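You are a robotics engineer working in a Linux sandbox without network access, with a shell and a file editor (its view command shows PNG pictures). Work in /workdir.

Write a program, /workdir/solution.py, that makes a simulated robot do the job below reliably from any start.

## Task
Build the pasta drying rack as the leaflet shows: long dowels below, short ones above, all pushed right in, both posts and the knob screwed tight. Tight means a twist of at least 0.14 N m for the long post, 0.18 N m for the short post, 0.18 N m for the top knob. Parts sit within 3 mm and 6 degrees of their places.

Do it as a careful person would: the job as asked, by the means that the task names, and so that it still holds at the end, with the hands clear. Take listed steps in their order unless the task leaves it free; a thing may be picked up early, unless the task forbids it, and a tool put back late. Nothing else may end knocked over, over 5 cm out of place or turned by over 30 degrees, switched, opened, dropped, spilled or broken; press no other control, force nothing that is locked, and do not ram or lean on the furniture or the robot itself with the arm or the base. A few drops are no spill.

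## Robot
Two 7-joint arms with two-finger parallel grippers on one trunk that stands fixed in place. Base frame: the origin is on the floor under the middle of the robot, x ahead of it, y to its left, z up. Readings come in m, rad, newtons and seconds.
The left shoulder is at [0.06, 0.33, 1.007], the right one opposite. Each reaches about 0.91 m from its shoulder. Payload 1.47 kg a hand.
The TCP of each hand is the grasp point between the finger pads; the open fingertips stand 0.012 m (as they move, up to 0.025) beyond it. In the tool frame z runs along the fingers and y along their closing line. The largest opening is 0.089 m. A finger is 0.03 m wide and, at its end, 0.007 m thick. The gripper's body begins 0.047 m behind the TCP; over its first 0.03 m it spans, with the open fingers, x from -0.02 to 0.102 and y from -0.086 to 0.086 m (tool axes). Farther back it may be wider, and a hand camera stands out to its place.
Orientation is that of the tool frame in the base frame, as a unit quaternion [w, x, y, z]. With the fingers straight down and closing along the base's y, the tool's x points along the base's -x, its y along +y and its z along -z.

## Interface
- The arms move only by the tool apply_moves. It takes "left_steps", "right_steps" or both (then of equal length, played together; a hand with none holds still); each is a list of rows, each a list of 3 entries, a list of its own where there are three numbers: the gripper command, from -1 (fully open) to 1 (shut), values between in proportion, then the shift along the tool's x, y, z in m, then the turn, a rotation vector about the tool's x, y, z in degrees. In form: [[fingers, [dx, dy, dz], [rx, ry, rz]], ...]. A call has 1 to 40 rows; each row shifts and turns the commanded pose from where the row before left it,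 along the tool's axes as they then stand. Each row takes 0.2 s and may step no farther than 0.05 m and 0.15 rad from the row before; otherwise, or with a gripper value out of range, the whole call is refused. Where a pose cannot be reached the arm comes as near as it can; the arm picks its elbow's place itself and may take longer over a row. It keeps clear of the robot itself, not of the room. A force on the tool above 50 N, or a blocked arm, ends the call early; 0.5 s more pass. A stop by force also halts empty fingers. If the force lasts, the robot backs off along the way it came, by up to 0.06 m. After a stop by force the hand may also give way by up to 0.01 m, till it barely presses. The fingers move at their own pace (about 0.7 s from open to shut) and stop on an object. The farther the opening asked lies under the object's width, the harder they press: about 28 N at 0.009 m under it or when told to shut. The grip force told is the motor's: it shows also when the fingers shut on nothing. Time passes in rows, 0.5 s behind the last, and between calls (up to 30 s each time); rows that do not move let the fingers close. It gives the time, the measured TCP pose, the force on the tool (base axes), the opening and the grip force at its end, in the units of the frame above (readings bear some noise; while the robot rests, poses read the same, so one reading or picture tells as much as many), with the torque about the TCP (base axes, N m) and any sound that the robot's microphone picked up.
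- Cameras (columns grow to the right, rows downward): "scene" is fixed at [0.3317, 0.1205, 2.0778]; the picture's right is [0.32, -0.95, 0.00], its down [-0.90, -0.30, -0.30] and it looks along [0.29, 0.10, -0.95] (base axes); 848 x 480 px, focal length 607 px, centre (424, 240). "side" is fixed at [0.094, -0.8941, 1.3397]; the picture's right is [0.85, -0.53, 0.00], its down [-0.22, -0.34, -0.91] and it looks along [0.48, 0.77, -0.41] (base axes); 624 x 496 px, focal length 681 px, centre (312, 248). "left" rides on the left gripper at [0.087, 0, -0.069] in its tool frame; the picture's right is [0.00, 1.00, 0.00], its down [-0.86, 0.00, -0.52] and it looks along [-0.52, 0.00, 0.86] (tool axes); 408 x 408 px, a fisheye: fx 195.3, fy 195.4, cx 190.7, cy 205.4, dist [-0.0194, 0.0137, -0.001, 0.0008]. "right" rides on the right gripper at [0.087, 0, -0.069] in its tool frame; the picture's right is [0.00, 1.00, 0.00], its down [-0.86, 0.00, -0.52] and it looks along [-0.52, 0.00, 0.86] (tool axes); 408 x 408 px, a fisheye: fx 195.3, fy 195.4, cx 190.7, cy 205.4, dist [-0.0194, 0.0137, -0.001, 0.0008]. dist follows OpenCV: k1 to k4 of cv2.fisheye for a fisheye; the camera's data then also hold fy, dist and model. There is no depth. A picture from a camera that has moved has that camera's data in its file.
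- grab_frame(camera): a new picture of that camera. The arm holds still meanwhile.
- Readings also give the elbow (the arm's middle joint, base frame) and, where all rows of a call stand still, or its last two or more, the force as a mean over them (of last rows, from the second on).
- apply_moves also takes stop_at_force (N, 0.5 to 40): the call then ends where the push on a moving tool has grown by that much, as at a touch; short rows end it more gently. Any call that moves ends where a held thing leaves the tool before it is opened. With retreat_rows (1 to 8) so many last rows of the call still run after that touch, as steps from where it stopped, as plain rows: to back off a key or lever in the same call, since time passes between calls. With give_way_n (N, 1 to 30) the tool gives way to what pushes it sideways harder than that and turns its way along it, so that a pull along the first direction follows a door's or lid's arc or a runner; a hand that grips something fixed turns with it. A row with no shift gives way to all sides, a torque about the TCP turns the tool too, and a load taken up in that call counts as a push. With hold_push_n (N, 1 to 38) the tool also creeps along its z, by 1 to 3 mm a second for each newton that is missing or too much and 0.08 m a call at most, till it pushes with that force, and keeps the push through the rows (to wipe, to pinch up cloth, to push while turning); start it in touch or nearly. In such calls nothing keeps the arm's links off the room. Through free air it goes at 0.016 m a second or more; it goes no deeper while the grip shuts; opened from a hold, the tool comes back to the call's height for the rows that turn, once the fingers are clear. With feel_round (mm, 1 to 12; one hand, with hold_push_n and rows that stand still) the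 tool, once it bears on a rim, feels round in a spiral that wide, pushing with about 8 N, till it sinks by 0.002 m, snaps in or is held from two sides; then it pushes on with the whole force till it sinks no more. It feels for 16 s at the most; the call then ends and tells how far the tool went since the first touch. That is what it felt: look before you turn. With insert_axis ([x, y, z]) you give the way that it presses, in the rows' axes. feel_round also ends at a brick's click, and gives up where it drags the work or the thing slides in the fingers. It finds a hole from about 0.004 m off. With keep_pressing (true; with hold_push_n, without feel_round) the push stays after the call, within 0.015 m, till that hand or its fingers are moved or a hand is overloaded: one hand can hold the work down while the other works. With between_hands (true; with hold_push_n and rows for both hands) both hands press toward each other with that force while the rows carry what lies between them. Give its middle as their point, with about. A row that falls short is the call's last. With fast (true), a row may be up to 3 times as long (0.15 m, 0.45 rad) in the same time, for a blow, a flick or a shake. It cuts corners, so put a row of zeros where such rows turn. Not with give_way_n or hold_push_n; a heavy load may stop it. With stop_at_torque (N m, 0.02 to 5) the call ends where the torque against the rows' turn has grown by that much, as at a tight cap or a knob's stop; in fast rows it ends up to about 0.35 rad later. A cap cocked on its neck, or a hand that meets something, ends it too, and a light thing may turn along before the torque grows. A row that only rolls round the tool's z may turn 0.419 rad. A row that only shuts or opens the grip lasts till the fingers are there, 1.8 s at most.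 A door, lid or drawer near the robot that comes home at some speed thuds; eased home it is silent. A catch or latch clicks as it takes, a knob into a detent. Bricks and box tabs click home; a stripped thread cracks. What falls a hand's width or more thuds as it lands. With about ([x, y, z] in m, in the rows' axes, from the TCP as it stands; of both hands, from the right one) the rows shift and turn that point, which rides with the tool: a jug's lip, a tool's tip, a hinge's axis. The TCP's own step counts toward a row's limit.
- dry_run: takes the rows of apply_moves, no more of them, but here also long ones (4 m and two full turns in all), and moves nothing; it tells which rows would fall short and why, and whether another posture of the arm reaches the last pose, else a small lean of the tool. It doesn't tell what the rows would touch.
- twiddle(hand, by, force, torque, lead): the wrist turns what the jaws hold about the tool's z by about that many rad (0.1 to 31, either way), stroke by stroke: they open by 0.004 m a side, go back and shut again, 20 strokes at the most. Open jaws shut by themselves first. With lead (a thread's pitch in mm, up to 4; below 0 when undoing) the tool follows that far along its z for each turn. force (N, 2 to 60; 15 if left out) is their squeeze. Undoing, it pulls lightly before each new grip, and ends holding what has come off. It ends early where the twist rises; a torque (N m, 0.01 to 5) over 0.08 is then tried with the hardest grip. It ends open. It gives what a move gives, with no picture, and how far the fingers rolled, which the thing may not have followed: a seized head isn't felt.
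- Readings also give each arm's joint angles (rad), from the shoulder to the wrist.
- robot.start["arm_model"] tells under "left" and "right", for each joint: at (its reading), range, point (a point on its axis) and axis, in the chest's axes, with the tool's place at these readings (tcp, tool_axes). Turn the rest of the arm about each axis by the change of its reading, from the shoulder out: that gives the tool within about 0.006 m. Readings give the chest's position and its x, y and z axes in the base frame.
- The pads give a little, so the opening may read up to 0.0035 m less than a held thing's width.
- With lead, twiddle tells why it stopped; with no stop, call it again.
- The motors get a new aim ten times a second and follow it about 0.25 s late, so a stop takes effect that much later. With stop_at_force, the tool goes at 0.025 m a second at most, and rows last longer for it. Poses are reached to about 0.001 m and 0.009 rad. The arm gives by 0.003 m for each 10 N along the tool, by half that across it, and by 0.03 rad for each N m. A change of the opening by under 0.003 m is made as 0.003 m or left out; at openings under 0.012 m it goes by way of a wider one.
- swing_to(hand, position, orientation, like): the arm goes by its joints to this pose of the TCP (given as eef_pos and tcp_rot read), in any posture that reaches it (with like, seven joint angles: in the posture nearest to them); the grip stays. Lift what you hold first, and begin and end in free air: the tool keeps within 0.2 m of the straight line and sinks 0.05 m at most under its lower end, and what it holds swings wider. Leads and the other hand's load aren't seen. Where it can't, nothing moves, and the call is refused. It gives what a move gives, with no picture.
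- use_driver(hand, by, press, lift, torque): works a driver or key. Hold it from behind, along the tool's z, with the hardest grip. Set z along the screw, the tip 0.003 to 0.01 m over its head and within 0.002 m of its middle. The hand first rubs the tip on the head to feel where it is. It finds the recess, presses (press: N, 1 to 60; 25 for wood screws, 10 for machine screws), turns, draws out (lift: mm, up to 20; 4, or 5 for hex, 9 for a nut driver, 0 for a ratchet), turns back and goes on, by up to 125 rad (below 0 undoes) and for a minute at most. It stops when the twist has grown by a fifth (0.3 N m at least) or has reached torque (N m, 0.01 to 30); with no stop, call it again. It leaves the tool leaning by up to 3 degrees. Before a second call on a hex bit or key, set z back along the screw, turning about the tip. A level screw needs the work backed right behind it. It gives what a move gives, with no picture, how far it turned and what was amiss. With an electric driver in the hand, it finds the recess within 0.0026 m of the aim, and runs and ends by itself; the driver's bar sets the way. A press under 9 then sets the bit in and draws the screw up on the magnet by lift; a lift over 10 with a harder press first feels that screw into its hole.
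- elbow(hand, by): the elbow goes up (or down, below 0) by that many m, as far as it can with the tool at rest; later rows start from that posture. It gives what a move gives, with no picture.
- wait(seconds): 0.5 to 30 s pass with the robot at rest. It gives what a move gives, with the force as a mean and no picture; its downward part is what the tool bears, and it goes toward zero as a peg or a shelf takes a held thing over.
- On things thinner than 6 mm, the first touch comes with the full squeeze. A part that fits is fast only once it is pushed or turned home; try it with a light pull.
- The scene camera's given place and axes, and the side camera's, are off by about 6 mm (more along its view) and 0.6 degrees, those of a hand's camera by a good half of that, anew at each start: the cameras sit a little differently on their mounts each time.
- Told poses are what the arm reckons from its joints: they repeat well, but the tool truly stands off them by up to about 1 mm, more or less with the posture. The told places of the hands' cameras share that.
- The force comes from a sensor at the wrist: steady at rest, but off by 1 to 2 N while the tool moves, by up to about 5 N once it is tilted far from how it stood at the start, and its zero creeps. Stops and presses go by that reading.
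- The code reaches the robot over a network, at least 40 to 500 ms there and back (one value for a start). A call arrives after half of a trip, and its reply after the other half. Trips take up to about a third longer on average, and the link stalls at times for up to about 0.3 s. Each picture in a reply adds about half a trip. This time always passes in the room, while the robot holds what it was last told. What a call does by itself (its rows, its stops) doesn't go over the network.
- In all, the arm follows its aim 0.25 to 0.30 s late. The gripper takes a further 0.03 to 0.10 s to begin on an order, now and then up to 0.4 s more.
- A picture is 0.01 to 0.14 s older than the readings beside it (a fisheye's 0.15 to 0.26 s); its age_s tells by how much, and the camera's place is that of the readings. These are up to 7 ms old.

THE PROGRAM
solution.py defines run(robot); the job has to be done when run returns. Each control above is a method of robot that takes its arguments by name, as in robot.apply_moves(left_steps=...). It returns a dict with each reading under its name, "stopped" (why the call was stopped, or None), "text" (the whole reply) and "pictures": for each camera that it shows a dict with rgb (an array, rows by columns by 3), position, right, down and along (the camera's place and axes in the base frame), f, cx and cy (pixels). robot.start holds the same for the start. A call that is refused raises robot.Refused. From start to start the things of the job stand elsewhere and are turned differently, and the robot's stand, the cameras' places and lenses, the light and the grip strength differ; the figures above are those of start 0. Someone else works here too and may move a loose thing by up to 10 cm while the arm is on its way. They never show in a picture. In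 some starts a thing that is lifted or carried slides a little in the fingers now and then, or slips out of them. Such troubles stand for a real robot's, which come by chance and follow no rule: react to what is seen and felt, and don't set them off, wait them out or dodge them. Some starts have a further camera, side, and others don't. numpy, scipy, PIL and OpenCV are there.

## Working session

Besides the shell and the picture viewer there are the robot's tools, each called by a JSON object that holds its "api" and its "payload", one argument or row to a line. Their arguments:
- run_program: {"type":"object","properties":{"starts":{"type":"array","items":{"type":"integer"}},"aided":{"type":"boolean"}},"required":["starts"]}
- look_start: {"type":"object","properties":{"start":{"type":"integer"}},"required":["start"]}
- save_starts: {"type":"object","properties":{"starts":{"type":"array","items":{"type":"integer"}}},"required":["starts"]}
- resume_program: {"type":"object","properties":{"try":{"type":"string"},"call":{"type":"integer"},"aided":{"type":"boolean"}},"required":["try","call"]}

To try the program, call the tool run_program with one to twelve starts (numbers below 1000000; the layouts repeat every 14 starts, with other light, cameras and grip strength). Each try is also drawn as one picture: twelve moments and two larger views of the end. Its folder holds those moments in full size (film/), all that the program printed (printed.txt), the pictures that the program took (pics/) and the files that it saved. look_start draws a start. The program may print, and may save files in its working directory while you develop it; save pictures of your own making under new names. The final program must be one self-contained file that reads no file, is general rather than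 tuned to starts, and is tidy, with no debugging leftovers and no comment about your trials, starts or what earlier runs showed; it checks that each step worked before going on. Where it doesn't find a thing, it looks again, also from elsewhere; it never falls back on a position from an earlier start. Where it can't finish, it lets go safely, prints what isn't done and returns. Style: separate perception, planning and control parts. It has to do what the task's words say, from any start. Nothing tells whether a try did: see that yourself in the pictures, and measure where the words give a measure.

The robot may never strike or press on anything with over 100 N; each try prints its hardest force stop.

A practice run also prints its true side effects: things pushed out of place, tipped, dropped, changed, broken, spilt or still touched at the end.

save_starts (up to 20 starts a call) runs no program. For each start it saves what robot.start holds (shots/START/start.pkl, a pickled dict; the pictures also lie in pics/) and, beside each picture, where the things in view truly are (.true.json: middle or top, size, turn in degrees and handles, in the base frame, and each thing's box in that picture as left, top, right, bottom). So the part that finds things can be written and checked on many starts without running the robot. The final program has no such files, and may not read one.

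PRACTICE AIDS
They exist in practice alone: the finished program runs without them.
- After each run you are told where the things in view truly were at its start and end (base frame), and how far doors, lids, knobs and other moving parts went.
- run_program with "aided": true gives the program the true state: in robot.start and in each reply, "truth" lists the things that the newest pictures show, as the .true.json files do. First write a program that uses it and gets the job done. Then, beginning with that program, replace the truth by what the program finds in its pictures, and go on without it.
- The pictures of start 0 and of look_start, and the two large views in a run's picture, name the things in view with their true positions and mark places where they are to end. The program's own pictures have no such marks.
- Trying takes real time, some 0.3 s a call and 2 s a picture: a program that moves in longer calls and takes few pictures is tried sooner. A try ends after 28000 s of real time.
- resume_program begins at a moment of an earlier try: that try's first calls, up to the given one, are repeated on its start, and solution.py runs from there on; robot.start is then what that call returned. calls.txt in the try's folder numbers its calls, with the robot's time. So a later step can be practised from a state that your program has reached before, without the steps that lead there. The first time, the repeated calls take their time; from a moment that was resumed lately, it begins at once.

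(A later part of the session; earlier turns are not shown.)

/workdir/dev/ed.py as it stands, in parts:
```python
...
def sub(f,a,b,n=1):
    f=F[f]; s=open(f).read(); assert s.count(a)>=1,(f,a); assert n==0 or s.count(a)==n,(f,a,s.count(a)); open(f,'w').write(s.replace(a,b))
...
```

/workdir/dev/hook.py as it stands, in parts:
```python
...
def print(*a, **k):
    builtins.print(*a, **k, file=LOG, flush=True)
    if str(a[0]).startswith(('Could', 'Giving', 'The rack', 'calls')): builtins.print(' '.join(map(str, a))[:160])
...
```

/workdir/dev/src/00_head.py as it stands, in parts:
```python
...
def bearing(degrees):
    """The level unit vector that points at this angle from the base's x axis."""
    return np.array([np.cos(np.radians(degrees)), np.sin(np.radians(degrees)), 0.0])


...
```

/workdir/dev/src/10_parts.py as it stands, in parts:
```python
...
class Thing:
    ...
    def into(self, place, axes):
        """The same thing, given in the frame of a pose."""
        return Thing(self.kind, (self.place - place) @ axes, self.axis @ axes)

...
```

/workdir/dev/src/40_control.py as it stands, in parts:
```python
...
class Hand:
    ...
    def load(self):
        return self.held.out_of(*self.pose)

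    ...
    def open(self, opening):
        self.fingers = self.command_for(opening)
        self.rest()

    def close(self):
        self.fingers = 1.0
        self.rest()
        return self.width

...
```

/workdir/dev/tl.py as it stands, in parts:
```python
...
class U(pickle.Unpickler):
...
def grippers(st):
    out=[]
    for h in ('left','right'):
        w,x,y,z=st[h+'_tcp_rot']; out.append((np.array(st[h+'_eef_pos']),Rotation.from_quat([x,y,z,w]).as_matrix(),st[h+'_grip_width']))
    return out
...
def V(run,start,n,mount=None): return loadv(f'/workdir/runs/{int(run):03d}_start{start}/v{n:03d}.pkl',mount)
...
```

```bash
cd /workdir; cat dev/src/50_job.py
```

```text
# ---------------------------------------------------------------- the job

class Job:
    """The steps of the leaflet. Each raises Trouble if it does not work, and may then be tried again."""

    def __init__(self, robot):
        self.body = Body(robot)
        self.eyes = Eyes(self.body)
        self.hands = {hand.sign: hand for hand in self.body.hands.values()}
        self.loose = []
        self.rack = None
        self.spot = None
        self.tries = 0

    def steps(self):
        steps = [('find the parts', self.take_stock), ('draw the foot near', self.draw_foot)]
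        for post, dowel in ((LONG_POST, LONG_DOWEL), (SHORT_POST, SHORT_DOWEL)):
            steps += [(f'set the {post.name} on', self.mount, post), (f'screw the {post.name} tight', self.tighten),
                      (f'slide a hub onto the {post.name}', self.mount, HUB, dowel),
                      ('turn a hole of that hub to the side', self.aim_hub)]
            for number in range(1, 5):
                steps += [(f'push {dowel.name} {number} in', self.fit_dowel, number), ('turn the hub on', self.turn_on)]
        return steps + [('set the top knob on', self.mount, KNOB), ('screw the top knob tight', self.tighten),
                        ('stagger the tiers', self.stagger), ('take the hands away', self.stand_back)]

    # -- getting about

    @property
    def cruise(self):
        """A height for the TCP at which the fingers pass over all loose parts and dowels."""
        dowels = [tier.height + 0.055 for tier in self.rack.tiers] if self.rack else []
        return max([self.eyes.table + 0.2] + dowels)

    def rise(self, hand, z=0.0):
        z = max(z, self.cruise)
        if hand.aim[0][2] < z - 0.005:
            hand.move(at_height(hand.aim[0], z))

    def park(self, hand):
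        place = np.array([0.36, hand.sign * 0.48, self.eyes.table + 0.34])
        if np.linalg.norm(hand.place - place) > 0.01:
            hand.travel(place, tool_axes(0, 20))

    def withdraw(self, hand):
        """Lets go of what is fixed and gets out of the way. A loose part is kept, and stays over the table."""
        hand.move(*hand.pose)
        if hand.held is None and hand.fingers > 0.99:
            hand.open(hand.width + 0.02)
        near_rack = self.rack and np.linalg.norm((hand.place - self.rack.place)[:2]) < 0.12
        below = hand.place[2] - hand.load.place[2] if hand.held else 0.0
        self.rise(hand, self.rack.top + below + 0.05 if near_rack else 0.0)
        if hand.held is None:
            self.park(hand)

    def stand_back(self):
        for hand in self.hands.values():
            self.withdraw(hand)

    def side_of(self, part):
        return 1 if part.place[1] > self.spot[1] else -1

    # -- finding

    def take_stock(self):
        self.stand_back()
        scene = self.eyes.look('scene')
        self.eyes.find_table(scene)
        parts = [part for kind, count in KIT.items() for part in self.eyes.as_laid_out(scene, kind)[:count]]
        hubs = sorted((part for part in parts if part.kind is HUB), key=lambda hub: hub.place[1])
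        if parts[0].kind is not FOOT or len(hubs) < 2:
            raise Trouble('the foot and the hubs are not in view')
        heights, shifts = [], []
        for side, hub in zip((-1, 1), hubs):
            hand, views = self.hands[side], []
            for pose in survey_poses(hub, side):
                hand.travel(*pose, opening=0.004)
                views.append(self.eyes.look(hand.side))
            self.park(hand)
            guesses = [part for part in parts if not part.lying and abs(part.place[1] - hub.place[1]) < 0.3]
            seen, table = self.eyes.calibrate(hand.side, views, guesses)
            heights.append(table)
            shifts += [min((part.place - guess.place for guess in guesses if guess.kind is part.kind),
                           key=np.linalg.norm) for part in seen]
        shift = at_height(np.median(shifts, axis=0), np.mean(heights) - self.eyes.table)
        self.eyes.table += shift[2]
        self.eyes.mounts['scene'][:3] += at_height(shift, 0) @ scene.told_axes
        for part in parts:
            part.place += shift
        self.rack, self.loose = Rack(parts[0]), parts[1:]
        self.spot = self.eyes.work_spot(scene, parts[0])

    def find_again(self, kind):
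        self.stand_back()
        scene = self.eyes.look('scene').without(self.rack.things)
        self.loose += self.eyes.as_laid_out(scene, kind)[:1]

    def whereabouts(self, kind, side):
        """A loose part of a kind; of several, the nearest to the rack on the given side."""
        if not any(part.kind is kind for part in self.loose):
            self.find_again(kind)
        parts = [part for part in self.loose if part.kind is kind]
        if not parts:
            raise Trouble(f'no {kind.name} is to be seen')
        return min(parts, key=lambda part: np.linalg.norm(part.place - self.spot - [0, 0.1 * side, 0]))

    def watch_rack(self, hand, by_stud=False):
        view = self.eyes.look(hand.side)
        self.rack.place = self.eyes.rack_place(view, self.rack, by_stud)
        return view

    # -- the foot

    def draw_foot(self):
        """Takes the foot by its stud and slides it over the table to the work spot."""
        rack, hand = self.rack, self.hands[1 if self.spot[1] > 0 else -1]
        heading = -15 * hand.sign
        stud = rack.place[2] + FOOT.grip
        for over in (0.17, 0.04):
            for _ in range(3):
                before = rack.at(stud + over)
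                if over > 0.1:
                    hand.travel(*pose_at(before - 0.03 * bearing(heading), heading), opening=FOOT.opening)
                else:
                    hand.move(*pose_at(before, heading))
                self.watch_rack(hand)
                if np.linalg.norm(rack.at(before[2]) - before) < 0.015:
                    break
        place, axes = pose_at(rack.at(stud), heading)
        hand.settle(place + UP * 0.016, axes)
        if hand.move(place - UP * 0.004, step=0.003, stop_at_force=3) is None:
            raise Trouble('the fingers do not touch the foot')
        rise = hand.place[2] - TOUCH_HEIGHT - self.eyes.table
        hand.settle(at_height(place, hand.place[2] + 0.002), axes)
        hand.close()
        if not hand.grips(0.008):
            raise Trouble('the fingers have missed the stud')
        if abs(rise) < 0.005:
            self.eyes.set_table(self.eyes.table + rise)
            for part in self.loose + [rack]:
                part.place[2] += rise
        drag = at_height(self.spot - rack.place, 0)
        place = hand.place + drag
        hand.move(place, step=0.015)
        hand.move(*hand.corrected(place, axes))
        hand.move(*hand.pose)
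        rack.place += drag
        hand.open(FOOT.opening)
        self.rise(hand)
        self.watch_rack(hand)
        if np.linalg.norm((rack.place - self.spot)[:2]) > 0.015:
            raise Trouble('the foot has not come along')

    # -- picking up

    def fetch(self, kind, side=0):
        """Picks up a part of a kind, unless a hand has one. Looks at it on the way down, as it may be moved."""
        for hand in self.hands.values():
            if hand.held is not None and hand.grips(2 * kind.radius):
                return hand
            hand.held = None
        part = self.whereabouts(kind, side)
        self.loose.remove(part)
        hand = self.hands[side if kind.lies else self.side_of(part)]
        self.park(self.hands[-hand.sign])
        for _ in range(4):
            heading = grasp_heading(hand.chain, part, self.loose + self.rack.things, bias=(0, 15, -15)[self.tries % 3])
            if heading is None:
                raise Trouble(f'the {kind.name} is out of reach')
            top = part.place[2] + (0 if part.lying else kind.top)
            place, axes = pose_at(part.place + part.axis * kind.grip, heading)
            hover = max(self.cruise, top + 0.09)
            self.rise(hand)
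            hand.travel(at_height(place, hover), axes, kind.opening)
            part, moved = self.spy(hand, part)
            if moved > 0.04:
                continue
            if part.lying:
                heading += wrap(angle_of(part.axis) - heading, 180)
            place, axes = pose_at(part.place + part.axis * kind.grip, heading)
            hand.move(at_height(place, top + 0.055), axes)
            part, moved = self.spy(hand, part)
            if moved < 0.01:
                break
        else:
            raise Trouble(f'the {kind.name} does not stay in one place')
        self.loose = [other for other in self.loose if other.kind is not kind or separation(other, part) > 0.02]
        if part.lying:
            heading += wrap(angle_of(part.axis) - heading, 180)
        place, axes = pose_at(part.place + part.axis * kind.grip, heading)
        hand.move(at_height(place, top + 0.045), axes)
        if hand.move(place, step=0.005, stop_at_force=8):
            raise Trouble(f'the fingers have met something beside the {kind.name}')
        hand.settle(place, axes)
        held = part.into(*hand.pose)
        hand.close()
        if not hand.grips(2 * kind.radius):
            raise Trouble(f'the fingers have missed the {kind.name}')
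        hand.held = Thing(kind, held.place * [1, 0, 1], unit(held.axis * [1, 0, 1]))
        hand.shift(UP * 0.03, step=0.015)
        self.rise(hand, hover)
        self.check_grip(hand)
        return hand

    def spy(self, hand, guess):
        """Looks for a loose part. Gives it, and how far it is from the guess."""
        view = self.eyes.look(hand.side).without(self.rack.things)
        part = self.eyes.track(view, guess)
        if part is None:
            raise Trouble(f'the {guess.kind.name} is not where it was')
        return part, np.linalg.norm(part.centre - guess.centre)

    @staticmethod
    def check_grip(hand):
        kind = hand.held.kind
        if not hand.grips(2 * kind.radius):
            hand.held = None
            raise Trouble(f'the {kind.name} has slipped out of the fingers')

    def check_load(self, hand):
        """Looks at the held part and the rack: from above, and from the side with the other hand's camera.
        The second view is moved so that it shows the rack in the same place. Gives the first view."""
        rack, other = self.rack, self.hands[-hand.sign]
        self.check_grip(hand)
        by_stud = not hand.held.kind.lies
        middle, aside = (hand.load.centre + rack.at(rack.top)) / 2, hand.pose[1][:, 1]
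        self.rise(other)
        other.travel(at_height(middle, hand.place[2] + 0.01) - 0.15 * aside * np.sign(aside[0]),
                     tool_axes(40 * hand.sign, 40))
        views = [self.watch_rack(hand, by_stud), self.eyes.look(other.side)]
        views[1].told_place += rack.place - self.eyes.rack_place(views[1], rack, by_stud)
        self.check_grip(hand)
        alike = [thing for thing in rack.things if thing.kind.wood == hand.held.kind.wood == 'light']
        hand.held = self.eyes.measure_load([view.without(alike) for view in views], hand).into(*hand.pose)
        return views[0]

    # -- posts, hubs and the knob

    def mount(self, kind, dowel=None):
        """Sets a part onto the top of the stack. A hub is for the given kind of dowels."""
        rack = self.rack
        side = self.side_of(self.whereabouts(dowel, 0)) if dowel else 0
        hand = self.fetch(kind, side)
        heading = -40 * hand.sign
        rest = rack.rest_for(kind)

        def holding_at(z, offset=0.0):
            axes = tool_axes(heading, pitch_for(hand.held))
            return rack.at(z) + offset - axes @ hand.held.place, axes

        hand.travel(*holding_at(rack.top + 0.04, -(0.05 + kind.radius) * bearing(heading)))
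        self.check_load(hand)
        if hand.move(*holding_at(rack.top + 0.025), stop_at_force=6):
            raise Trouble(f'the {kind.name} has touched the rack')
        for offset in [0.0] + [0.0025 * bearing(heading + angle) for angle in (0, 180, 60, 240, 120, 300)]:
            hand.settle(*holding_at(rack.top + 0.005, offset), hand.held.place)
            self.check_grip(hand)
            touched = hand.shift(UP * (rest - rack.top - 0.015), step=0.004, stop_at_force=9) or hand.force[2] > 3
            gap = hand.load.place[2] - rest
            if gap < (rack.top - rest) / 2:
                break
            hand.move(hand.place + UP * 0.005)
        else:
            raise Trouble(f'the {kind.name} does not go on')
        if not touched:
            raise Trouble(f'the {kind.name} finds nothing to rest on')
        hand.move(*hand.pose)
        hand.open(kind.opening + 0.003)
        hand.held = None
        hand.shift(0.03 * UP - 0.05 * bearing(heading))
        self.rise(hand, rest + kind.top + 0.05)
        part = Thing(kind, rack.at(rest))
        fit([part], [self.eyes.look(self.hands[-hand.sign].side)], [doubt((0.002, 0.002, 0.004))])
        if part.support < 0.5:
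            raise Trouble(f'the {kind.name} has not stayed on the rack')
        rack.add(kind)
        if dowel:
            rack.tiers.append(Tier(dowel, side, rest + HUB.middle))

    def tighten(self):
        """Screws the uppermost part down, pressing on it so that the loose foot does not turn along."""
        rack, hand = self.rack, self.hands[1 if self.spot[1] > 0 else -1]
        part = rack.parts[-1]
        kind, z = part.kind, part.place[2] + min(part.kind.profile[-1, 0], part.kind.top - 0.002)
        self.park(self.hands[-hand.sign])
        over = rack.top + 0.032
        hand.travel(rack.at(over), tool_axes(0, 0), kind.opening - 0.008)
        self.watch_rack(hand)
        hand.move(rack.at(over))
        press = -0.01 * UP - 0.003 * bearing(angle_of(rack.place - hand.chain.shoulder))
        turned = 0.0
        for _ in range(kind.turns + 5):
            hand.roll(-WRIST_RANGE - hand.wrist)
            hand.settle(rack.at(z - kind.rests * min(turned / 360 / kind.turns, 1)), hand.aim[1])
            free = hand.torque[2]
            hand.close()
            if not hand.grips(2 * kind.radius):
                raise Trouble(f'the {kind.name} is not between the fingers')
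            hand.shift(press)
            press += 0.0004 * (hand.force - 16 * UP)
            wound = hand.wrist
            stopped = hand.roll(WRIST_RANGE - wound, sink=0.001, stop_at_torque=0.12)
            turned += hand.wrist - wound
            if stopped and self.twist_home(hand, press, free) > kind.torque + 0.06:
                break
            hand.move(*hand.pose)
            hand.open(2 * kind.radius + 0.016)
        else:
            raise Trouble(f'the {kind.name} does not get tight')
        rack.screwed_down()
        hand.move(*hand.pose)
        hand.open(kind.opening - 0.008)
        hand.move(at_height(hand.aim[0], over))
        self.rise(hand)

    @staticmethod
    def twist_home(hand, press, free):
        """Turns on in small steps till the twist is well above what counts as tight. Gives the highest twist."""
        twist = 0.0
        for _ in range(14):
            if twist > 0.35 or hand.wrist > WRIST_RANGE + 8:
                break
            if hand.force[2] < 12:
                hand.shift(press * (1 - hand.force[2] / 16))
            hand.roll(5)
            twist = max(twist, hand.torque[2] - free)
        return twist

    # -- dowels

    def hole_near(self, hand, view, direction):
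        angle = view.hole(self.rack.hub(self.rack.tiers[-1]))
        if angle is None:
            raise Trouble(f'the {hand.side} camera sees no hole in the hub')
        return direction + wrap(angle - direction, 90)

    def swing_round(self, hand, degrees):
        """Carries what the hand grips round the rack's axis, and eases the rack back toward its spot meanwhile."""
        (place, axes), centre = hand.pose, self.rack.at(hand.place[2])
        back = np.clip(at_height(self.spot - centre, 0), -0.005, 0.005)
        shares = np.linspace(0, 1, int(abs(degrees) / 5) + 2)[1:]
        hand.follow([(centre + back * share + turn('z', degrees * share) @ (place - centre),
                      turn('z', degrees * share) @ axes) for share in shares])
        self.rack.place += back
        return wrap(angle_of(hand.pose[1][:, 1]) - angle_of(axes[:, 1]))

    def grip_hub(self, hand, heading):
        tier = self.rack.tiers[-1]
        hand.travel(*pose_at(self.rack.at(tier.height + 0.075), heading), opening=0.08)
        self.watch_rack(hand)
        hand.move(*pose_at(self.rack.at(tier.height + 0.03), heading))
        hand.settle(*pose_at(self.rack.at(tier.height), heading))
        hand.close()
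        if not hand.grips(2 * HUB.radius):
            raise Trouble('the fingers have missed the hub')

    def free_hub(self, hand):
        hand.open(0.08)
        hand.shift(UP * 0.075)

    def aim_hub(self):
        """Turns the bare hub till a hole faces the hand that brings the dowels."""
        tier = self.rack.tiers[-1]
        hand, direction = self.hands[tier.side], 90 * tier.side
        for _ in range(3):
            hand.travel(*pose_at(self.rack.at(tier.height + 0.03) + 0.13 * bearing(direction), direction + 180))
            error = self.hole_near(hand, self.watch_rack(hand), direction) - direction
            self.rise(hand, tier.height + 0.09)
            if abs(error) < 12:
                return
            self.grip_hub(hand, -40 * tier.side + error / 2)
            self.swing_round(hand, -error)
            self.free_hub(hand)
        raise Trouble('the hub does not turn')

    def fit_dowel(self, number):
        if len(self.rack.tiers[-1].spokes) < number:
            self.start_dowel()
        self.push_dowel()

    def start_dowel(self):
        """One hand holds the hub between its holes; the other sets the tip of a dowel into the free hole."""
        rack, tier = self.rack, self.rack.tiers[-1]
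        hand, holder = self.fetch(tier.dowel, tier.side), self.hands[-tier.side]
        direction = 90 * tier.side

        def holding_at(gap, across=0.0, up=0.0):
            """The pose that has the dowel in line with the hole, and a gap between its tip and the hub."""
            axes = tool_axes(direction + 180, pitch_for(hand.held))
            middle = rack.at(tier.height + up) + turn('z', direction) @ [tier.home + HOLE_DEPTH + gap, across, 0]
            return middle - axes @ hand.held.place, axes

        hand.travel(*holding_at(0.04, up=0.04))
        view = self.check_load(hand)
        direction = self.hole_near(hand, view, direction)
        hand.move(*holding_at(0.025))
        self.grip_hub(holder, direction - 45 * tier.side)
        direction = self.hole_near(hand, self.eyes.look(hand.side), direction)
        out, tip = bearing(direction), hand.held.place + hand.held.axis * tier.dowel.top
        for across, up in 0.0025 * np.array([(0, 0), (0, 1), (0, -1), (1, 0), (-1, 0), (0, 2), (0, -2)]):
            mouth, axes = holding_at(0.0, across, up)
            hand.settle(mouth + 0.005 * out, axes, tip)
            self.check_grip(hand)
            hand.shift(-0.013 * out, step=0.003, stop_at_force=4)
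            if (mouth - hand.place) @ out > 0.0035:
                break
            hand.move(hand.place + 0.006 * out)
        else:
            hand.move(mouth + 0.025 * out)
            raise Trouble('the dowel does not find the hole')
        tier.spokes = [direction + 90 * tier.side * behind for behind in range(len(tier.spokes), -1, -1)]
        hand.held = None

    def press(self, hand, holder, limit):
        """Pushes toward the hub in short steps, while the holder keeps its place against the push.
        Gives the way gone and the force after each step."""
        out, (begin, axes), hold = bearing(self.rack.tiers[-1].spokes[-1]), hand.pose, holder.pose
        way, force = [0.0], [0.0]
        while force[-1] < limit and way[-1] < HOLE_DEPTH and len(way) < 28:
            step = 0.004 if force[-1] < limit - 6 else 0.002
            ahead = begin - out * ((begin - hand.place) @ out + step)
            self.body.step_both({hand: hand.corrected(ahead, axes), holder: holder.corrected(*hold)})
            way.append((begin - hand.place + holder.place - hold[0]) @ out)
            force.append(hand.force @ out)
        self.body.step_both({hand: hand.pose, holder: holder.pose})
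        return np.array(way), np.array(force)

    def push_dowel(self):
        """Pushes the dowel home. Unless the grip feels the hole's bottom, the shut fingers push on its far end."""
        rack, tier = self.rack, self.rack.tiers[-1]
        hand, holder = self.hands[tier.side], self.hands[-tier.side]
        if hand.grips(2 * tier.dowel.radius):
            way, force = self.press(hand, holder, limit=28)
            if way[-1] - way[np.argmax(force > 5)] > FIT_LENGTH - 0.0015 and bottomed(way, force):
                return
            hand.open(tier.dowel.opening)
            hand.shift(UP * 0.05)
        if not holder.grips(2 * HUB.radius):
            self.grip_hub(holder, self.find_spoke(hand) - 45 * tier.side)
        direction = self.find_spoke(hand)
        out, axes = bearing(direction), tool_axes(direction + 180, 85)
        home = rack.at(tier.height - 0.004) + out * (tier.home + tier.dowel.top) - axes @ FINGERTIP
        hand.travel(home + 0.022 * out + UP * 0.05, axes, opening=0.0)
        hand.settle(home + 0.022 * out, axes)
        hand.shift(-0.028 * out, step=0.004, stop_at_force=5)
        short = (hand.place - home) @ out
        way, force = self.press(hand, holder, limit=28 + 3 * self.tries)
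        hand.shift(0.012 * out)
        hand.shift(UP * 0.055)
        if abs(short - way[-1]) > 0.0035 or not bottomed(way, force):
            raise Trouble('the dowel does not go home')

    def find_spoke(self, hand):
        """Looks down on the newest dowel, and gives its direction."""
        rack, tier = self.rack, self.rack.tiers[-1]
        angle = tier.spokes[-1]
        hand.travel(*pose_at(rack.at(tier.height + 0.05) + 0.12 * bearing(angle), angle + 180), tier.dowel.opening)
        others = [rack.spoke(other, each) for other in rack.tiers[:-1] for each in other.spokes]
        turned = self.watch_rack(hand).without(others).spokes(rack.at(tier.height), tier.dowel.length, [angle])
        if turned is None:
            tier.spokes.pop()
            raise Trouble('the dowel is not in the hub')
        tier.turn(turned)
        return tier.spokes[-1]

    def grip_spoke(self, hand, tier, angle, radius):
        point = self.rack.at(tier.height) + radius * bearing(angle)
        hand.move(*pose_at(point + UP * 0.04, angle + 180))
        hand.settle(*pose_at(point, angle + 180))
        hand.close()
        if not hand.grips(2 * tier.dowel.radius):
            raise Trouble('the fingers have missed the dowel')

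    def turn_on(self):
        """Turns the hub by its newest dowel: to the next hole, or the full lower tier into its stagger."""
        tier = self.rack.tiers[-1]
        hand, holder = self.hands[tier.side], self.hands[-tier.side]
        full = len(tier.spokes) == 4
        target = tier.side * (180 if not full else 90 + STAGGER * (len(self.rack.tiers) == 1))
        if not hand.grips(2 * tier.dowel.radius):
            self.grip_spoke(hand, tier, self.find_spoke(hand), tier.home)
        if holder.grips(2 * HUB.radius):
            self.free_hub(holder)
        self.park(holder)
        if abs(wrap(target - tier.spokes[-1])) > 8:
            tier.turn(self.swing_round(hand, wrap(target - tier.spokes[-1])))
        hand.open(tier.dowel.opening)
        self.rise(hand, tier.height + 0.07)

    def stagger(self):
        """The hubs turn freely, so the lower tier is set between the upper dowels last of all."""
        rack, (lower, upper) = self.rack, self.rack.tiers
        hand = self.hands[1 if self.spot[1] > 0 else -1]
        self.park(self.hands[-hand.sign])
        for _ in range(4):
            angle = min(lower.spokes, key=lambda each: abs(wrap(each - 135 * hand.sign)))
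            hand.travel(*pose_at(rack.at(upper.height + 0.06) + 0.09 * bearing(angle), angle + 180), opening=0.028)
            view = self.watch_rack(hand)
            for tier in (upper, lower):
                turned = view.spokes(rack.at(tier.height), tier.dowel.length, tier.spokes)
                if turned is None:
                    raise Trouble(f'the {tier.dowel.name}s do not show')
                tier.turn(turned)
                view = view.without(rack.spoke(tier, each) for each in tier.spokes)
            error = wrap(lower.spokes[0] - upper.spokes[0] - STAGGER, 90)
            if abs(error) < 2:
                return
            angle, radius = angle + turned, lower.home + lower.dowel.top - 0.015
            hand.move(*pose_at(rack.at(upper.height + 0.06) + radius * bearing(angle), angle + 180))
            self.grip_spoke(hand, lower, angle, radius)
            lower.turn(self.swing_round(hand, -error))
            hand.open(0.028)
            self.rise(hand, upper.height + 0.075)
        raise Trouble('the lower tier does not turn')

    # -- when a step fails

    def set_down(self):
        """Lays what a hand still holds on the table, and takes the hands away."""
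        self.stand_back()


def run(robot):
    job = Job(robot)
    steps = job.steps()
    for done, (name, action, *arguments) in enumerate(steps):
        for job.tries in range(4):
            try:
                if job.tries:
                    job.stand_back()
                action(*arguments)
                break
            except (Trouble, robot.Refused) as trouble:
                print(f'Could not {name}: {trouble}.')
        else:
            print('Giving up. Not done:', '; '.join(step[0] for step in steps[done:]))
            try:
                job.set_down()
            except (Trouble, robot.Refused) as trouble:
                print(f'Could not clear the hands: {trouble}.')
            return
    print('The rack is built.')
```

```bash
cd /workdir; cat dev/hook.py; cat dev/mk.py; cat dev/lg.sh; cat dev/ed.py; ls runs | tail -8
```

```text
# ---------------------------------------------------------------- DEV
import base64, io, pickle, sys, time
np.set_printoptions(precision=1, suppress=True, linewidth=250)
KIND = {'drying rack foot': FOOT, 'hub': HUB, 'long post': LONG_POST, 'short post': SHORT_POST, 'top knob': KNOB, 'long dowel': LONG_DOWEL, 'short dowel': SHORT_DOWEL}
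import builtins
LOG = open('log.txt', 'w')
def print(*a, **k):
    builtins.print(*a, **k, file=LOG, flush=True)
    if str(a[0]).startswith(('Could', 'Giving', 'The rack', 'calls')): builtins.print(' '.join(map(str, a))[:160])
class D: calls = 0; T = None; n = 0; t = 0; job = None
class Proxy:
    def __init__(s, r): s.r = r; s.start = r.start; s.Refused = r.Refused
    def __getattr__(s, n):
        f = getattr(s.r, n)
        def g(**a):
            try: r = f(**a)
            except s.Refused as e: print('   ! refused', n, str(e)[:100]); raise
            D.calls += 1; D.t = r.get('time', D.t)
            if n == 'grab_frame': D.T = r.get('truth'); D.pic = r['pictures'][a['camera']]
            extra = [l for l in r['text'].split('\n') if l and not l.startswith(('left_', 'right_', 'time', 'chest', 'left joints', 'right joints', 'truth'))]
            extra = [e for e in extra if not (('stop_at_force' in a or 'stop_at_torque' in a) and ('as was asked' in e or 'torque' in e))]
            if extra and n != 'grab_frame': print('   !', n, D.t, [e[:150] for e in extra])
            return r
        return g
def truth_of(thing):
    c = [t for t in D.T or [] if KIND.get(t['name']) is thing.kind]
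    if not c: return None, None
    def place(t): return np.array(t['centre']) - (0 if thing.kind.lies else thing.axis * thing.kind.top / 2)
    t = min(c, key=lambda t: np.linalg.norm(place(t) - thing.place)); return place(t), t
def err(tag, thing):
    if thing is None: print('   ', tag, 'None'); return
    p, t = truth_of(thing); s = f'   {tag} #{D.n} {thing.kind.name} sup {thing.support:.2f}'
    if p is None: print(s, thing.place * 1000); return
    s += f' err {(thing.place - p) * 1000}'
    if thing.kind.lies: s += f" dyaw {wrap(angle_of(thing.axis) - t['yaw'] - 90, 180):.1f} slope {np.degrees(thing.axis[2]):.1f}"
    elif abs(thing.axis[2]) < 0.9999: s += f" lean {np.degrees(np.arccos(thing.axis[2])):.1f}"
    if t['tilt'] != (90 if thing.kind.lies else 0): s += f" TILT {t['tilt']}"
    print(s)
def patch(cls, name):
    def deco(f):
        old = getattr(cls, name); new = lambda *a, **k: f(old, *a, **k)
        setattr(cls, name, staticmethod(new) if isinstance(cls.__dict__[name], staticmethod) else new)
    return deco
class P(pickle.Pickler):
    def persistent_id(s, o): return o.name if isinstance(o, Kind) else ('cls', o.__name__) if o in (Thing, Tier, Rack) else None
    def persistent_id(s, o):
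        if isinstance(o, Kind): return o.name
        if isinstance(o, type) and o in (Thing, Tier, Rack): return o.__name__
class U(pickle.Unpickler):
    def persistent_load(s, n): return {**{k.name: k for k in KIT}, 'Thing': Thing, 'Tier': Tier, 'Rack': Rack}[n]
def state(job):
    b = io.BytesIO(); P(b).dump({'job': {k: v for k, v in vars(job).items() if k not in ('body', 'eyes', 'hands')}, 'eyes': {k: v for k, v in vars(job.eyes).items() if k not in ('body', 'sweeps')},
        'hands': {s: {k: v for k, v in vars(h).items() if k not in ('body', 'chain')} for s, h in job.hands.items()}}); return b.getvalue()
@patch(Eyes, 'look')
def _(old, s, camera):
    v = old(s, camera); D.n += 1; v.n = D.n
    pic = dict(D.pic, rgb=cv2.imencode('.png', np.asarray(D.pic['rgb']))[1])
    pickle.dump({'pic': pic, 'camera': camera, 'state': {k: x for k, x in s.body.readings.items() if k not in ('pictures', 'arm_model', 'text')}, 'truth': D.T, 'job': state(D.job), 'by': [sys._getframe(i).f_code.co_name for i in (2, 3)]}, open(f'v{D.n:03d}.pkl', 'wb'))
    return v
@patch(Eyes, 'track')
def _(old, s, *a, **k):
    t = old(s, *a, **k); err('track', t); return t
@patch(Eyes, 'rack_place')
def _(old, s, view, rack, *a, **k):
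    r = old(s, view, rack, *a, **k); part = rack.parts[-1]; part.place[:2] = r[:2]; p, t = truth_of(part)
    print('    rack', f'#{view.n}', *([] if p is None else [np.round(p[:2] * 1000).astype(int), (r - p)[:2] * 1000]))
    return r
@patch(Eyes, 'measure_load')
def _(old, view, hand):
    before = hand.load; t = old(view, hand); print('    load moved', (t.place - before.place) * 1000, end=''); err('', t); return t
@patch(Eyes, 'calibrate')
def _(old, s, camera, *a):
    parts, table = old(s, camera, *a); m = s.mounts[camera]; print('   mount', camera, m[:3] * 1000, np.round(np.degrees(m[3:]), 2).tolist(), 'table %.4f' % table)
    for p in parts: err('calib', p)
    return parts, table
@patch(Eyes, 'set_table')
def _(old, s, z):
    old(s, z); print('    table %.4f' % z, {c: (np.round(m[:3] * 1000, 1).tolist(), np.round(np.degrees(m[3:]), 2).tolist()) for c, m in s.mounts.items()})
@patch(Job, 'hole_near')
def _(old, s, *a):
    r = old(s, *a); t = truth_of(s.rack.hub(s.rack.tiers[-1]))[1]; print('    hole %.1f' % r, t and 'err %.1f' % wrap(r - t['yaw'], 90)); return r
@patch(Job, 'press')
def _(old, *a, **k):
    r = old(*a, **k); print('    press', ' '.join('%.1f/%.0f' % (d * 1000, f) for d, f in np.array(r).T[1:])); return r
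@patch(Job, 'twist_home')
def _(old, hand, *a):
    r = old(hand, *a); print('    twist %.2f' % r, hand.force, 'q7 %.2f' % hand.joints[6]); return r
@patch(Hand, 'roll')
def _(old, h, deg, *a, **k):
    w = h.wrist; r = old(h, deg, *a, **k)
    if 'stop_at_torque' in k: print('    stroke %.0f' % (h.wrist - w), np.round(h.force).astype(int), 'stop' if r else '')
    return r
@patch(View, 'spokes')
def _(old, v, centre, length, angles):
    r = old(v, centre, length, angles); T = [t for t in D.T or [] if 'dowel' in t['name'] and abs(t['centre'][2] - centre[2]) < 0.02]
    print('    spokes', r and round(r, 1), T and r is not None and 'err %.1f' % wrap(angles[0] + r - np.mean([angles[0] + wrap(t['yaw'] - angles[0], 90) for t in T]), 90)); return r
_fit = fit
def fit(things, *a, **k):
    r = _fit(things, *a, **k)
    if sys._getframe(1).f_code.co_name == 'mount': err('on', things[0])
    return r
@patch(Hand, 'move')
def _(old, h, place, *a, **k):
    r = old(h, place, *a, **k)
    if 'stop_at_force' in k and (r or np.linalg.norm(h.force) > 3): print('    guarded', h.side[0], 'stop' if r else 'end', 'short by', (h.place - place) * 1000, 'F', h.force)
    return r
@patch(Job, 'steps')
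def _(old, job):
    D.job = job
    if RESUME:
        st = U(io.BytesIO(base64.b64decode(RESUME))).load(); vars(job).update(st['job']); vars(job.eyes).update(st['eyes'])
        for s, h in job.hands.items(): vars(h).update(st['hands'][s])
    def wrapped(i, name, action):
        def f(*a):
            print(f'== {i} {name} call {D.calls} t {D.t:.0f} cpu {time.process_time():.0f}')
            if not job.tries: open(f's{i:02d}.state', 'wb').write(state(job))
            return action(*a)
        return f
    return [(n, wrapped(i, n, a), *r) for i, (n, a, *r) in enumerate(old(job))][FIRST:LAST]
_run = run
def run(robot):
    D.calls = CALL0; _run(Proxy(robot)); print('calls', D.calls, 't', D.t)
    if D.job.spot is not None: print('spot', D.job.spot * 1000)
"""mk.py final | mk.py dev [last] | mk.py resume RUN step [last]"""
import sys,glob,re,base64
src=''.join(open(f).read() for f in sorted(glob.glob('/workdir/dev/src/*.py')))
src=re.sub(r'\n{4,}','\n\n\n',src)
a=sys.argv[1:]
if a[0]!='final':
    first,last,res,call=0,None,None,0
    if a[0]=='dev' and len(a)>1: last=int(a[1])
    if a[0]=='resume':
        d=glob.glob(f'/workdir/runs/{a[1]}*')[0]; first=int(a[2]); last=int(a[3]) if len(a)>3 else None
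        res=base64.b64encode(open(f'{d}/s{first:02d}.state','rb').read()).decode()
        call=int(re.search(rf'== {first} .*? call (\d+)',open(d+'/log.txt').read()).group(1)); print(d,'call',call)
    src+=f'\nFIRST, LAST, RESUME, CALL0 = {first}, {last}, {res!r}, {call}\n'+open('/workdir/dev/hook.py').read()
    import os
    if os.path.exists('/workdir/dev/extra.py'): src+=open('/workdir/dev/extra.py').read(); print('with extra')
open('/workdir/solution.py','w').write(src); compile(src,'s','exec')
# lg.sh RUN START [from step]
awk -v f=${3:-0} '/^== /{on=($2>=f)} on' /workdir/runs/$1_start$2/log.txt | sed 's/  */ /g; s/\[ /[/g; s/ \]/]/g; s/track //; s/ sup / /; s/ err / /; s/ cpu [0-9]*//; s/long /L/; s/short /S/; s/guarded //; s/short by//' | awk '/^==/{printf "\n%s |", $0; next} {printf "%s;", $0}' | cut -c1-${4:-900}; echo
import re
S='/workdir/dev/src/'
F={'head':S+'00_head.py','parts':S+'10_parts.py','percep':S+'20_percep.py','plan':S+'30_plan.py','control':S+'40_control.py','job':S+'50_job.py','hook':'/workdir/dev/hook.py'}
def sub(f,a,b,n=1):
    f=F[f]; s=open(f).read(); assert s.count(a)>=1,(f,a); assert n==0 or s.count(a)==n,(f,a,s.count(a)); open(f,'w').write(s.replace(a,b))
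def method(f,name,new):
    """replace a def (with its decorators) by new text"""
    f=F[f]; s=open(f).read()
    m=list(re.finditer(rf'^( *)((?:@\w+\n *)*)(?:def|class) {name}\b',s,re.M)); assert len(m)==1,(name,len(m)); m=m[0]
    ind=len(m.group(1)); end=re.compile(rf'\n+(?=^ {{0,{ind}}}\S)|\n*\Z',re.M).search(s,m.end()).start()
    if new=='': s=s[:m.start()]+s[end:].lstrip('\n')
    else: s=s[:m.start()]+new.strip('\n')+s[end:]
    open(f,'w').write(s)
028_start10
028_start12
029_start13
029_start7
030_start13
031_start13
032_start12
032_start7
```

```bash
cd /workdir; tail -60 runs/032_start12/log.txt | cut -c1-260
```

```text
== 1 draw the foot near call 75 t 102 cpu 4
    rack #14 [720 155] [-0.3 -0. ]
    rack #15 [720 155] [-0.8 -0.1]
    guarded l stop short by [-0.1 -0.  12.3] F [-0.2 -0.2  0.4]
    table 0.7402 {'scene': ([12.0, -11.4, 4.7], [0.0, 0.0, 0.0]), 'left': ([4.2, -1.0, -4.5], [-0.26, -0.02, -0.45]), 'right': ([1.6, -2.2, -8.1], [-0.57, 0.11, -0.19])}
    rack #16 [598 155] [-0.7 -0. ]
== 2 set the long post on call 96 t 128 cpu 4
   track #17 long post sup 1.00 err [-0.7 -0.7  0.7]
   track #18 long post sup 1.00 err [-1.1 -0.8  0.7]
    rack #19 [598 155] [-0.6 -0.5]
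    rack #20 [598 155] [-0.1  0.8]
    load moved [-0.1 -1.  -0.3]    #20 long post sup 0.70 err [-1.1 -0.9  0.5]
    guarded l stop short by [ 0.  -0.1 10.1] F [-1.5  0.1  0.3]
   on #21 long post sup 0.86 err [-0.3  0.7  0. ]
== 3 screw the long post tight call 129 t 169 cpu 5
    rack #22 [598 155] [-0.4 -0.3]
    stroke 286 [-1  3 14] 
    stroke 274 [-1  2 15] 
    stroke 274 [ 2  1 14] 
    stroke 158 [-1  1  0] stop
    twist 0.35 [-4.   1.2 17. ] q7 -0.62
== 4 slide a hub onto the long post call 175 t 235 cpu 5
   track #23 hub sup 0.89 err [0.6 0.5 0.2]
   track #24 hub sup 0.91 err [ 0.2 -0.5  0.1]
    rack #25 [598 156] [-0.8 -0.9]
    rack #26 [598 156] [0.5 1.1]
    load moved [-0.7 -0.5 -0.6]    #26 hub sup 0.69 err [-0.5 -0.9 -0.3]
    guarded l stop short by [-0.3  0.   9.9] F [-0.7  0.   0.2]
   on #27 hub sup 0.65 err [-0.9 -0.4  0.4]
== 5 turn a hole of that hub to the side call 214 t 284 cpu 6
    rack #28 [598 156] [-0.3 -0.3]
    hole 83.1 err -0.9
== 6 push long dowel 1 in call 219 t 290 cpu 6
   track #29 long dowel sup 1.00 err [-0.4 -0.6  0.2] dyaw -0.3 slope 0.0
   track #30 long dowel sup 1.00 err [-0.7 -1.1  0.2] dyaw 0.0 slope 0.0
   ! refused swing_to it found no way there; nothing moved
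   ! refused swing_to it found no way there; nothing moved
   ! swing_to 322.1 ['the left wrist leant on something, up to 73 N', 'hardest press of base, trunk or arm so far: 71 N', 'stops so far: 1', 'stopped (left hand): the arm was blocked (hand on something outside); the commanded pose is now the measured one']
Could not push long dowel 1 in: the left arm was stopped on its way: stopped (left hand): the arm was blocked (hand on something outside); the commanded pose is now the measured one.
   ! apply_moves 322.9 ['the left wrist leant on something, up to 21 N', 'hardest press of base, trunk or arm so far: 71 N', 'stops so far: 1']
   ! apply_moves 323.7 ['the left wrist leant on something, up to 6 N', 'hardest press of base, trunk or arm so far: 71 N', 'stops so far: 1']
   ! apply_moves 324.5 ['hardest press of base, trunk or arm so far: 71 N', 'stops so far: 1']
== 6 push long dowel 1 in call 246 t 324 cpu 6
   ! swing_to 326.0 ['the left wrist leant on something, up to 57 N', 'hardest press of base, trunk or arm so far: 71 N', 'stops so far: 2', 'stopped (left hand): the arm was blocked (hand on something outside); the commanded pose is now the measured one']
Could not push long dowel 1 in: the left arm was stopped on its way: stopped (left hand): the arm was blocked (hand on something outside); the commanded pose is now the measured one.
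   ! apply_moves 326.8 ['hardest press of base, trunk or arm so far: 71 N', 'stops so far: 2']
   ! apply_moves 327.6 ['hardest press of base, trunk or arm so far: 71 N', 'stops so far: 2']
== 6 push long dowel 1 in call 249 t 328 cpu 6
   ! swing_to 329.1 ['the left wrist leant on something, up to 23 N', 'hardest press of base, trunk or arm so far: 71 N', 'stops so far: 3', 'stopped (left hand): the arm was blocked; the commanded pose is now the measured one']
Could not push long dowel 1 in: the left arm was stopped on its way: stopped (left hand): the arm was blocked; the commanded pose is now the measured one.
   ! apply_moves 329.9 ['hardest press of base, trunk or arm so far: 71 N', 'stops so far: 3']
   ! apply_moves 330.7 ['hardest press of base, trunk or arm so far: 71 N', 'stops so far: 3']
== 6 push long dowel 1 in call 252 t 331 cpu 6
   ! swing_to 331.9 ['the left wrist leant on something, up to 51 N', 'hardest press of base, trunk or arm so far: 71 N', 'stops so far: 4', 'stopped (left hand): the arm was blocked (hand on something outside); the commanded pose is now the measured one']
Could not push long dowel 1 in: the left arm was stopped on its way: stopped (left hand): the arm was blocked (hand on something outside); the commanded pose is now the measured one.
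Giving up. Not done: push long dowel 1 in; turn the hub on; push long dowel 2 in; turn the hub on; push long dowel 3 in; turn the hub on; push long dowel 4 in; turn the hub on; set the short post on; screw the short post tight; slide a hub onto the short post;
   ! apply_moves 332.8 ['the left wrist leant on something, up to 6 N', 'hardest press of base, trunk or arm so far: 71 N', 'stops so far: 4']
   ! apply_moves 333.6 ['the left wrist leant on something, up to 5 N', 'hardest press of base, trunk or arm so far: 71 N', 'stops so far: 4']
calls 255 t 333.6
spot [595.  156.6 739.6]
```

```bash
cd /workdir; cat dev/tl.py; cat > /tmp/a.py <<'E'
exec(open('/workdir/dev/tl.py').read())
import pickle
for run,st in (('032',12),('032',7)):
    import glob
    fs=sorted(glob.glob(f'/workdir/runs/{run}_start{st}/v*.pkl'))
    print(fs[-1])
    d=pickle.load(open(fs[-1],'rb')); print(d['by'], d['camera'])
E
python /tmp/a.py; grep -n "wrist leant" runs/032_start7/log.txt | head -3; tail -40 runs/032_start7/log.txt | cut -c1-200 | head -14
```

```text
import pickle,json,glob,time,sys,io
sys.path.insert(0,'/workdir/dev')
from mont import mont
for f in ('00_head','10_parts','20_percep','30_plan'): exec(compile(open(f'/workdir/dev/src/{f}.py').read(),f,'exec'))
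np.set_printoptions(precision=2,suppress=True,linewidth=200)
KIND={'drying rack foot':FOOT,'hub':HUB,'long post':LONG_POST,'short post':SHORT_POST,'top knob':KNOB,'long dowel':LONG_DOWEL,'short dowel':SHORT_DOWEL}
class U(pickle.Unpickler):
    def persistent_load(s, n): return {**{k.name: k for k in KIT}, 'Thing': Thing, 'Tier': Tier, 'Rack': Rack}[n]
def true_things(T):
    out=[]
    for t in T or []:
        k=KIND.get(t['name'])
        if k is None: continue
        c=np.array(t['centre'])
        if k.lies: out.append(Thing(k,c,bearing(t['yaw']+90)))
        else: out.append(Thing(k,at_height(c,t['foot_top_z'][0])))
    return out
def grippers(st):
    out=[]
    for h in ('left','right'):
        w,x,y,z=st[h+'_tcp_rot']; out.append((np.array(st[h+'_eef_pos']),Rotation.from_quat([x,y,z,w]).as_matrix(),st[h+'_grip_width']))
    return out
def loadv(f,mount=None):
    d=pickle.load(open(f,'rb')); p=d['pic']; fish=p.get('model')=='fisheye'
    if p['rgb'].ndim<3: p['rgb']=cv2.imdecode(p['rgb'],cv2.IMREAD_COLOR)
    job=U(io.BytesIO(d['job'])).load() if 'job' in d else None
    if mount is None: mount=job['eyes']['mounts'][d['camera']].copy() if job else np.zeros(6)
    v=View(p,mount,grippers(d['state']) if fish else ()); v.raw=p['rgb']; v.state=d['state']; v.truth=true_things(d['truth']); v.T=d['truth']; v.job=job; v.camera=d.get('camera'); v.by=d.get('by'); return v
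def V(run,start,n,mount=None): return loadv(f'/workdir/runs/{int(run):03d}_start{start}/v{n:03d}.pkl',mount)
def draw(v,things,s=2,crop=None,mask=True):
    im=v.raw.astype(np.float32).copy()
    if mask: im[v.free<1]=im[v.free<1]*0.6+[0,0,70]
    im=cv2.resize(im.astype(np.uint8),None,fx=s,fy=s,interpolation=cv2.INTER_CUBIC)
    for t in things:
        p,a,o,f=v.edges(t,2)
        if len(p)==0: continue
        for u,ok in zip((v.project(p)+0.5)*s-0.5,f): cv2.circle(im,(int(round(u[0])),int(round(u[1]))),1,(0,255,0) if ok else (255,0,0),-1)
    if crop: im=im[int(crop[1]*s):int(crop[3]*s),int(crop[0]*s):int(crop[2]*s)]
    return im
def classes(v): return (np.dstack([v.wood['dark']+v.wood['light'],v.wood['light']+0.3*v.green,0.4*(v.free<1)])*255).clip(0,255).astype(np.uint8)
/workdir/runs/032_start12/v030.pkl
['spy', 'fetch'] left
/workdir/runs/032_start7/v072.pkl
['spy', 'fetch'] right
144:   ! swing_to 1110.7 ['the right wrist leant on something, up to 20 N', 'stops so far: 1', 'stopped (right hand): the arm was blocked (hand on something outside); the commanded pose is now the measured one']
146:   ! apply_moves 1112.0 ['the right wrist leant on something, up to 6 N', 'stops so far: 1']
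147:   ! apply_moves 1113.1 ['the right wrist leant on something, up to 6 N', 'stops so far: 1']
    rack #68 [605   7] [-0.   1.1]
    hole -130.4 err -2.4
   track #69 foot sup 0.61 err [ 0.6  1.5 -0.2]
    rack #69 [605   7] [-0.4  1.5]
   track #70 foot sup 0.52 err [-0.1  0.  -0.2]
    rack #70 [606   8] [-0.3  0.4]
    hole -92.2 err 0.8
== 18 push short dowel 1 in call 658 t 1076 cpu 13
   track #71 short dowel sup 1.00 err [ 1.   1.4 -0.2] dyaw 0.3 slope 0.0
   track #72 short dowel sup 0.97 err [ 0.7  1.  -0.2] dyaw 0.4 slope 0.0
   ! refused swing_to it found no way there; nothing moved
   ! swing_to 1110.7 ['the right wrist leant on something, up to 20 N', 'stops so far: 1', 'stopped (right hand): the arm was blocked (hand on something outside); the commanded pose is now the measure
Could not push short dowel 1 in: the right arm was stopped on its way: stopped (right hand): the arm was blocked (hand on something outside); the commanded pose is now the measured one.
   ! apply_moves 1112.0 ['the right wrist leant on something, up to 6 N', 'stops so far: 1']
```

```bash
cd /workdir; ls runs/032_start12 | head -5; ls runs/032_start12 | grep -v '^v0\|state'; sed -n '232,246p' runs/032_start12/calls.txt | cut -c1-260
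```

```text
calls.txt
film
film.png
log.txt
pics
calls.txt
film
film.png
log.txt
pics
printed.txt
solution.py
232 305.0 s apply_moves
233 306.2 s apply_moves
234 307.4 s apply_moves
235 309.0 s apply_moves
236 310.9 s swing_to
237 312.8 s swing_to
238 314.1 s swing_to
239 316.0 s swing_to
240 317.9 s swing_to
241 319.6 s swing_to
242 320.8 s swing_to
243 322.1 s swing_to
244 322.9 s apply_moves
245 323.7 s apply_moves
246 324.5 s apply_moves
```

```bash
cd /workdir; cat > /tmp/a.py <<'E'
exec(open('/workdir/dev/tl.py').read())
for run,st,s,n,side in (('032',12,6,30,'left'),('032',7,18,72,'right')):
    job=U(open(f'/workdir/runs/{run}_start{st}/s{s:02d}.state','rb')).load()
    v=V(run,st,n); P,A,_=grippers(v.state)[side=='right']
    print('tool z',A[:,2],[ (t.kind.name,t.place,t.axis) for t in job['job']['loose'] if t.kind.lies and np.linalg.norm((t.place-P)[:2])<0.03])
E
python /tmp/a.py
```

```text
tool z [ 0.7 -0.1 -0.7] [('long dowel', array([0.67, 0.42, 0.76]), array([-0.99,  0.14,  0.  ]))]
tool z [ 0.7  -0.12 -0.71] [('short dowel', array([ 0.72, -0.26,  0.76]), array([-0.99,  0.14,  0.  ]))]
```

View /workdir/runs/032_start12/film.png

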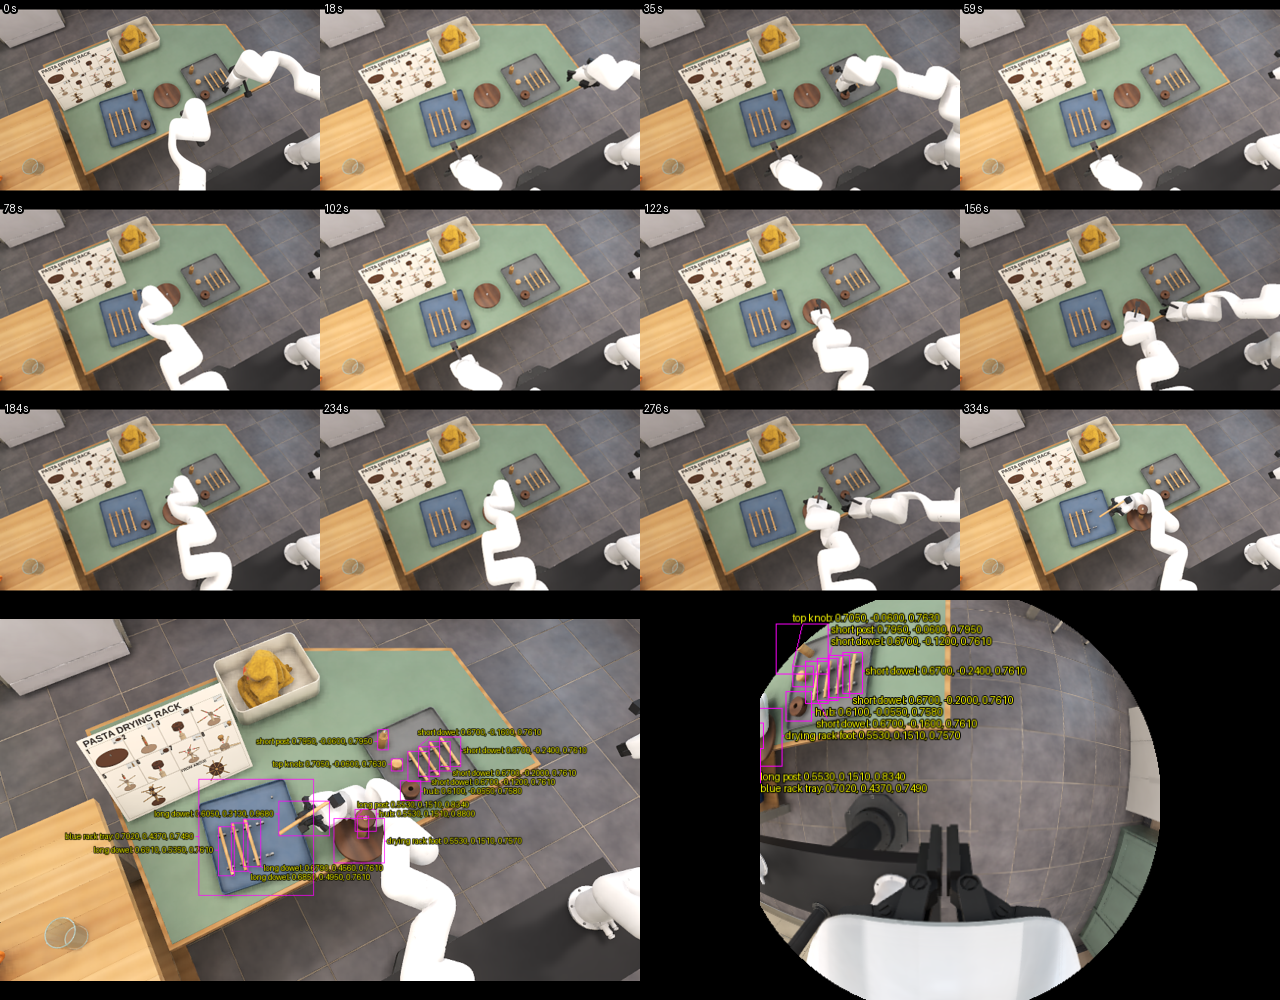

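```bash
cd /workdir; cat > /tmp/e.py <<'E'
exec(open('/workdir/dev/ed.py').read())
sub('job',"""        held = part.into(*hand.pose)
        hand.close()
""","""        if part.axis @ bearing(heading) < 0 and kind.lies:
            part.axis = -part.axis
        held = part.into(*hand.pose)
        hand.close()
""")
E
python /tmp/e.py; python dev/mk.py resume 032_start7 18
```

```text
/workdir/runs/032_start7 call 658
```

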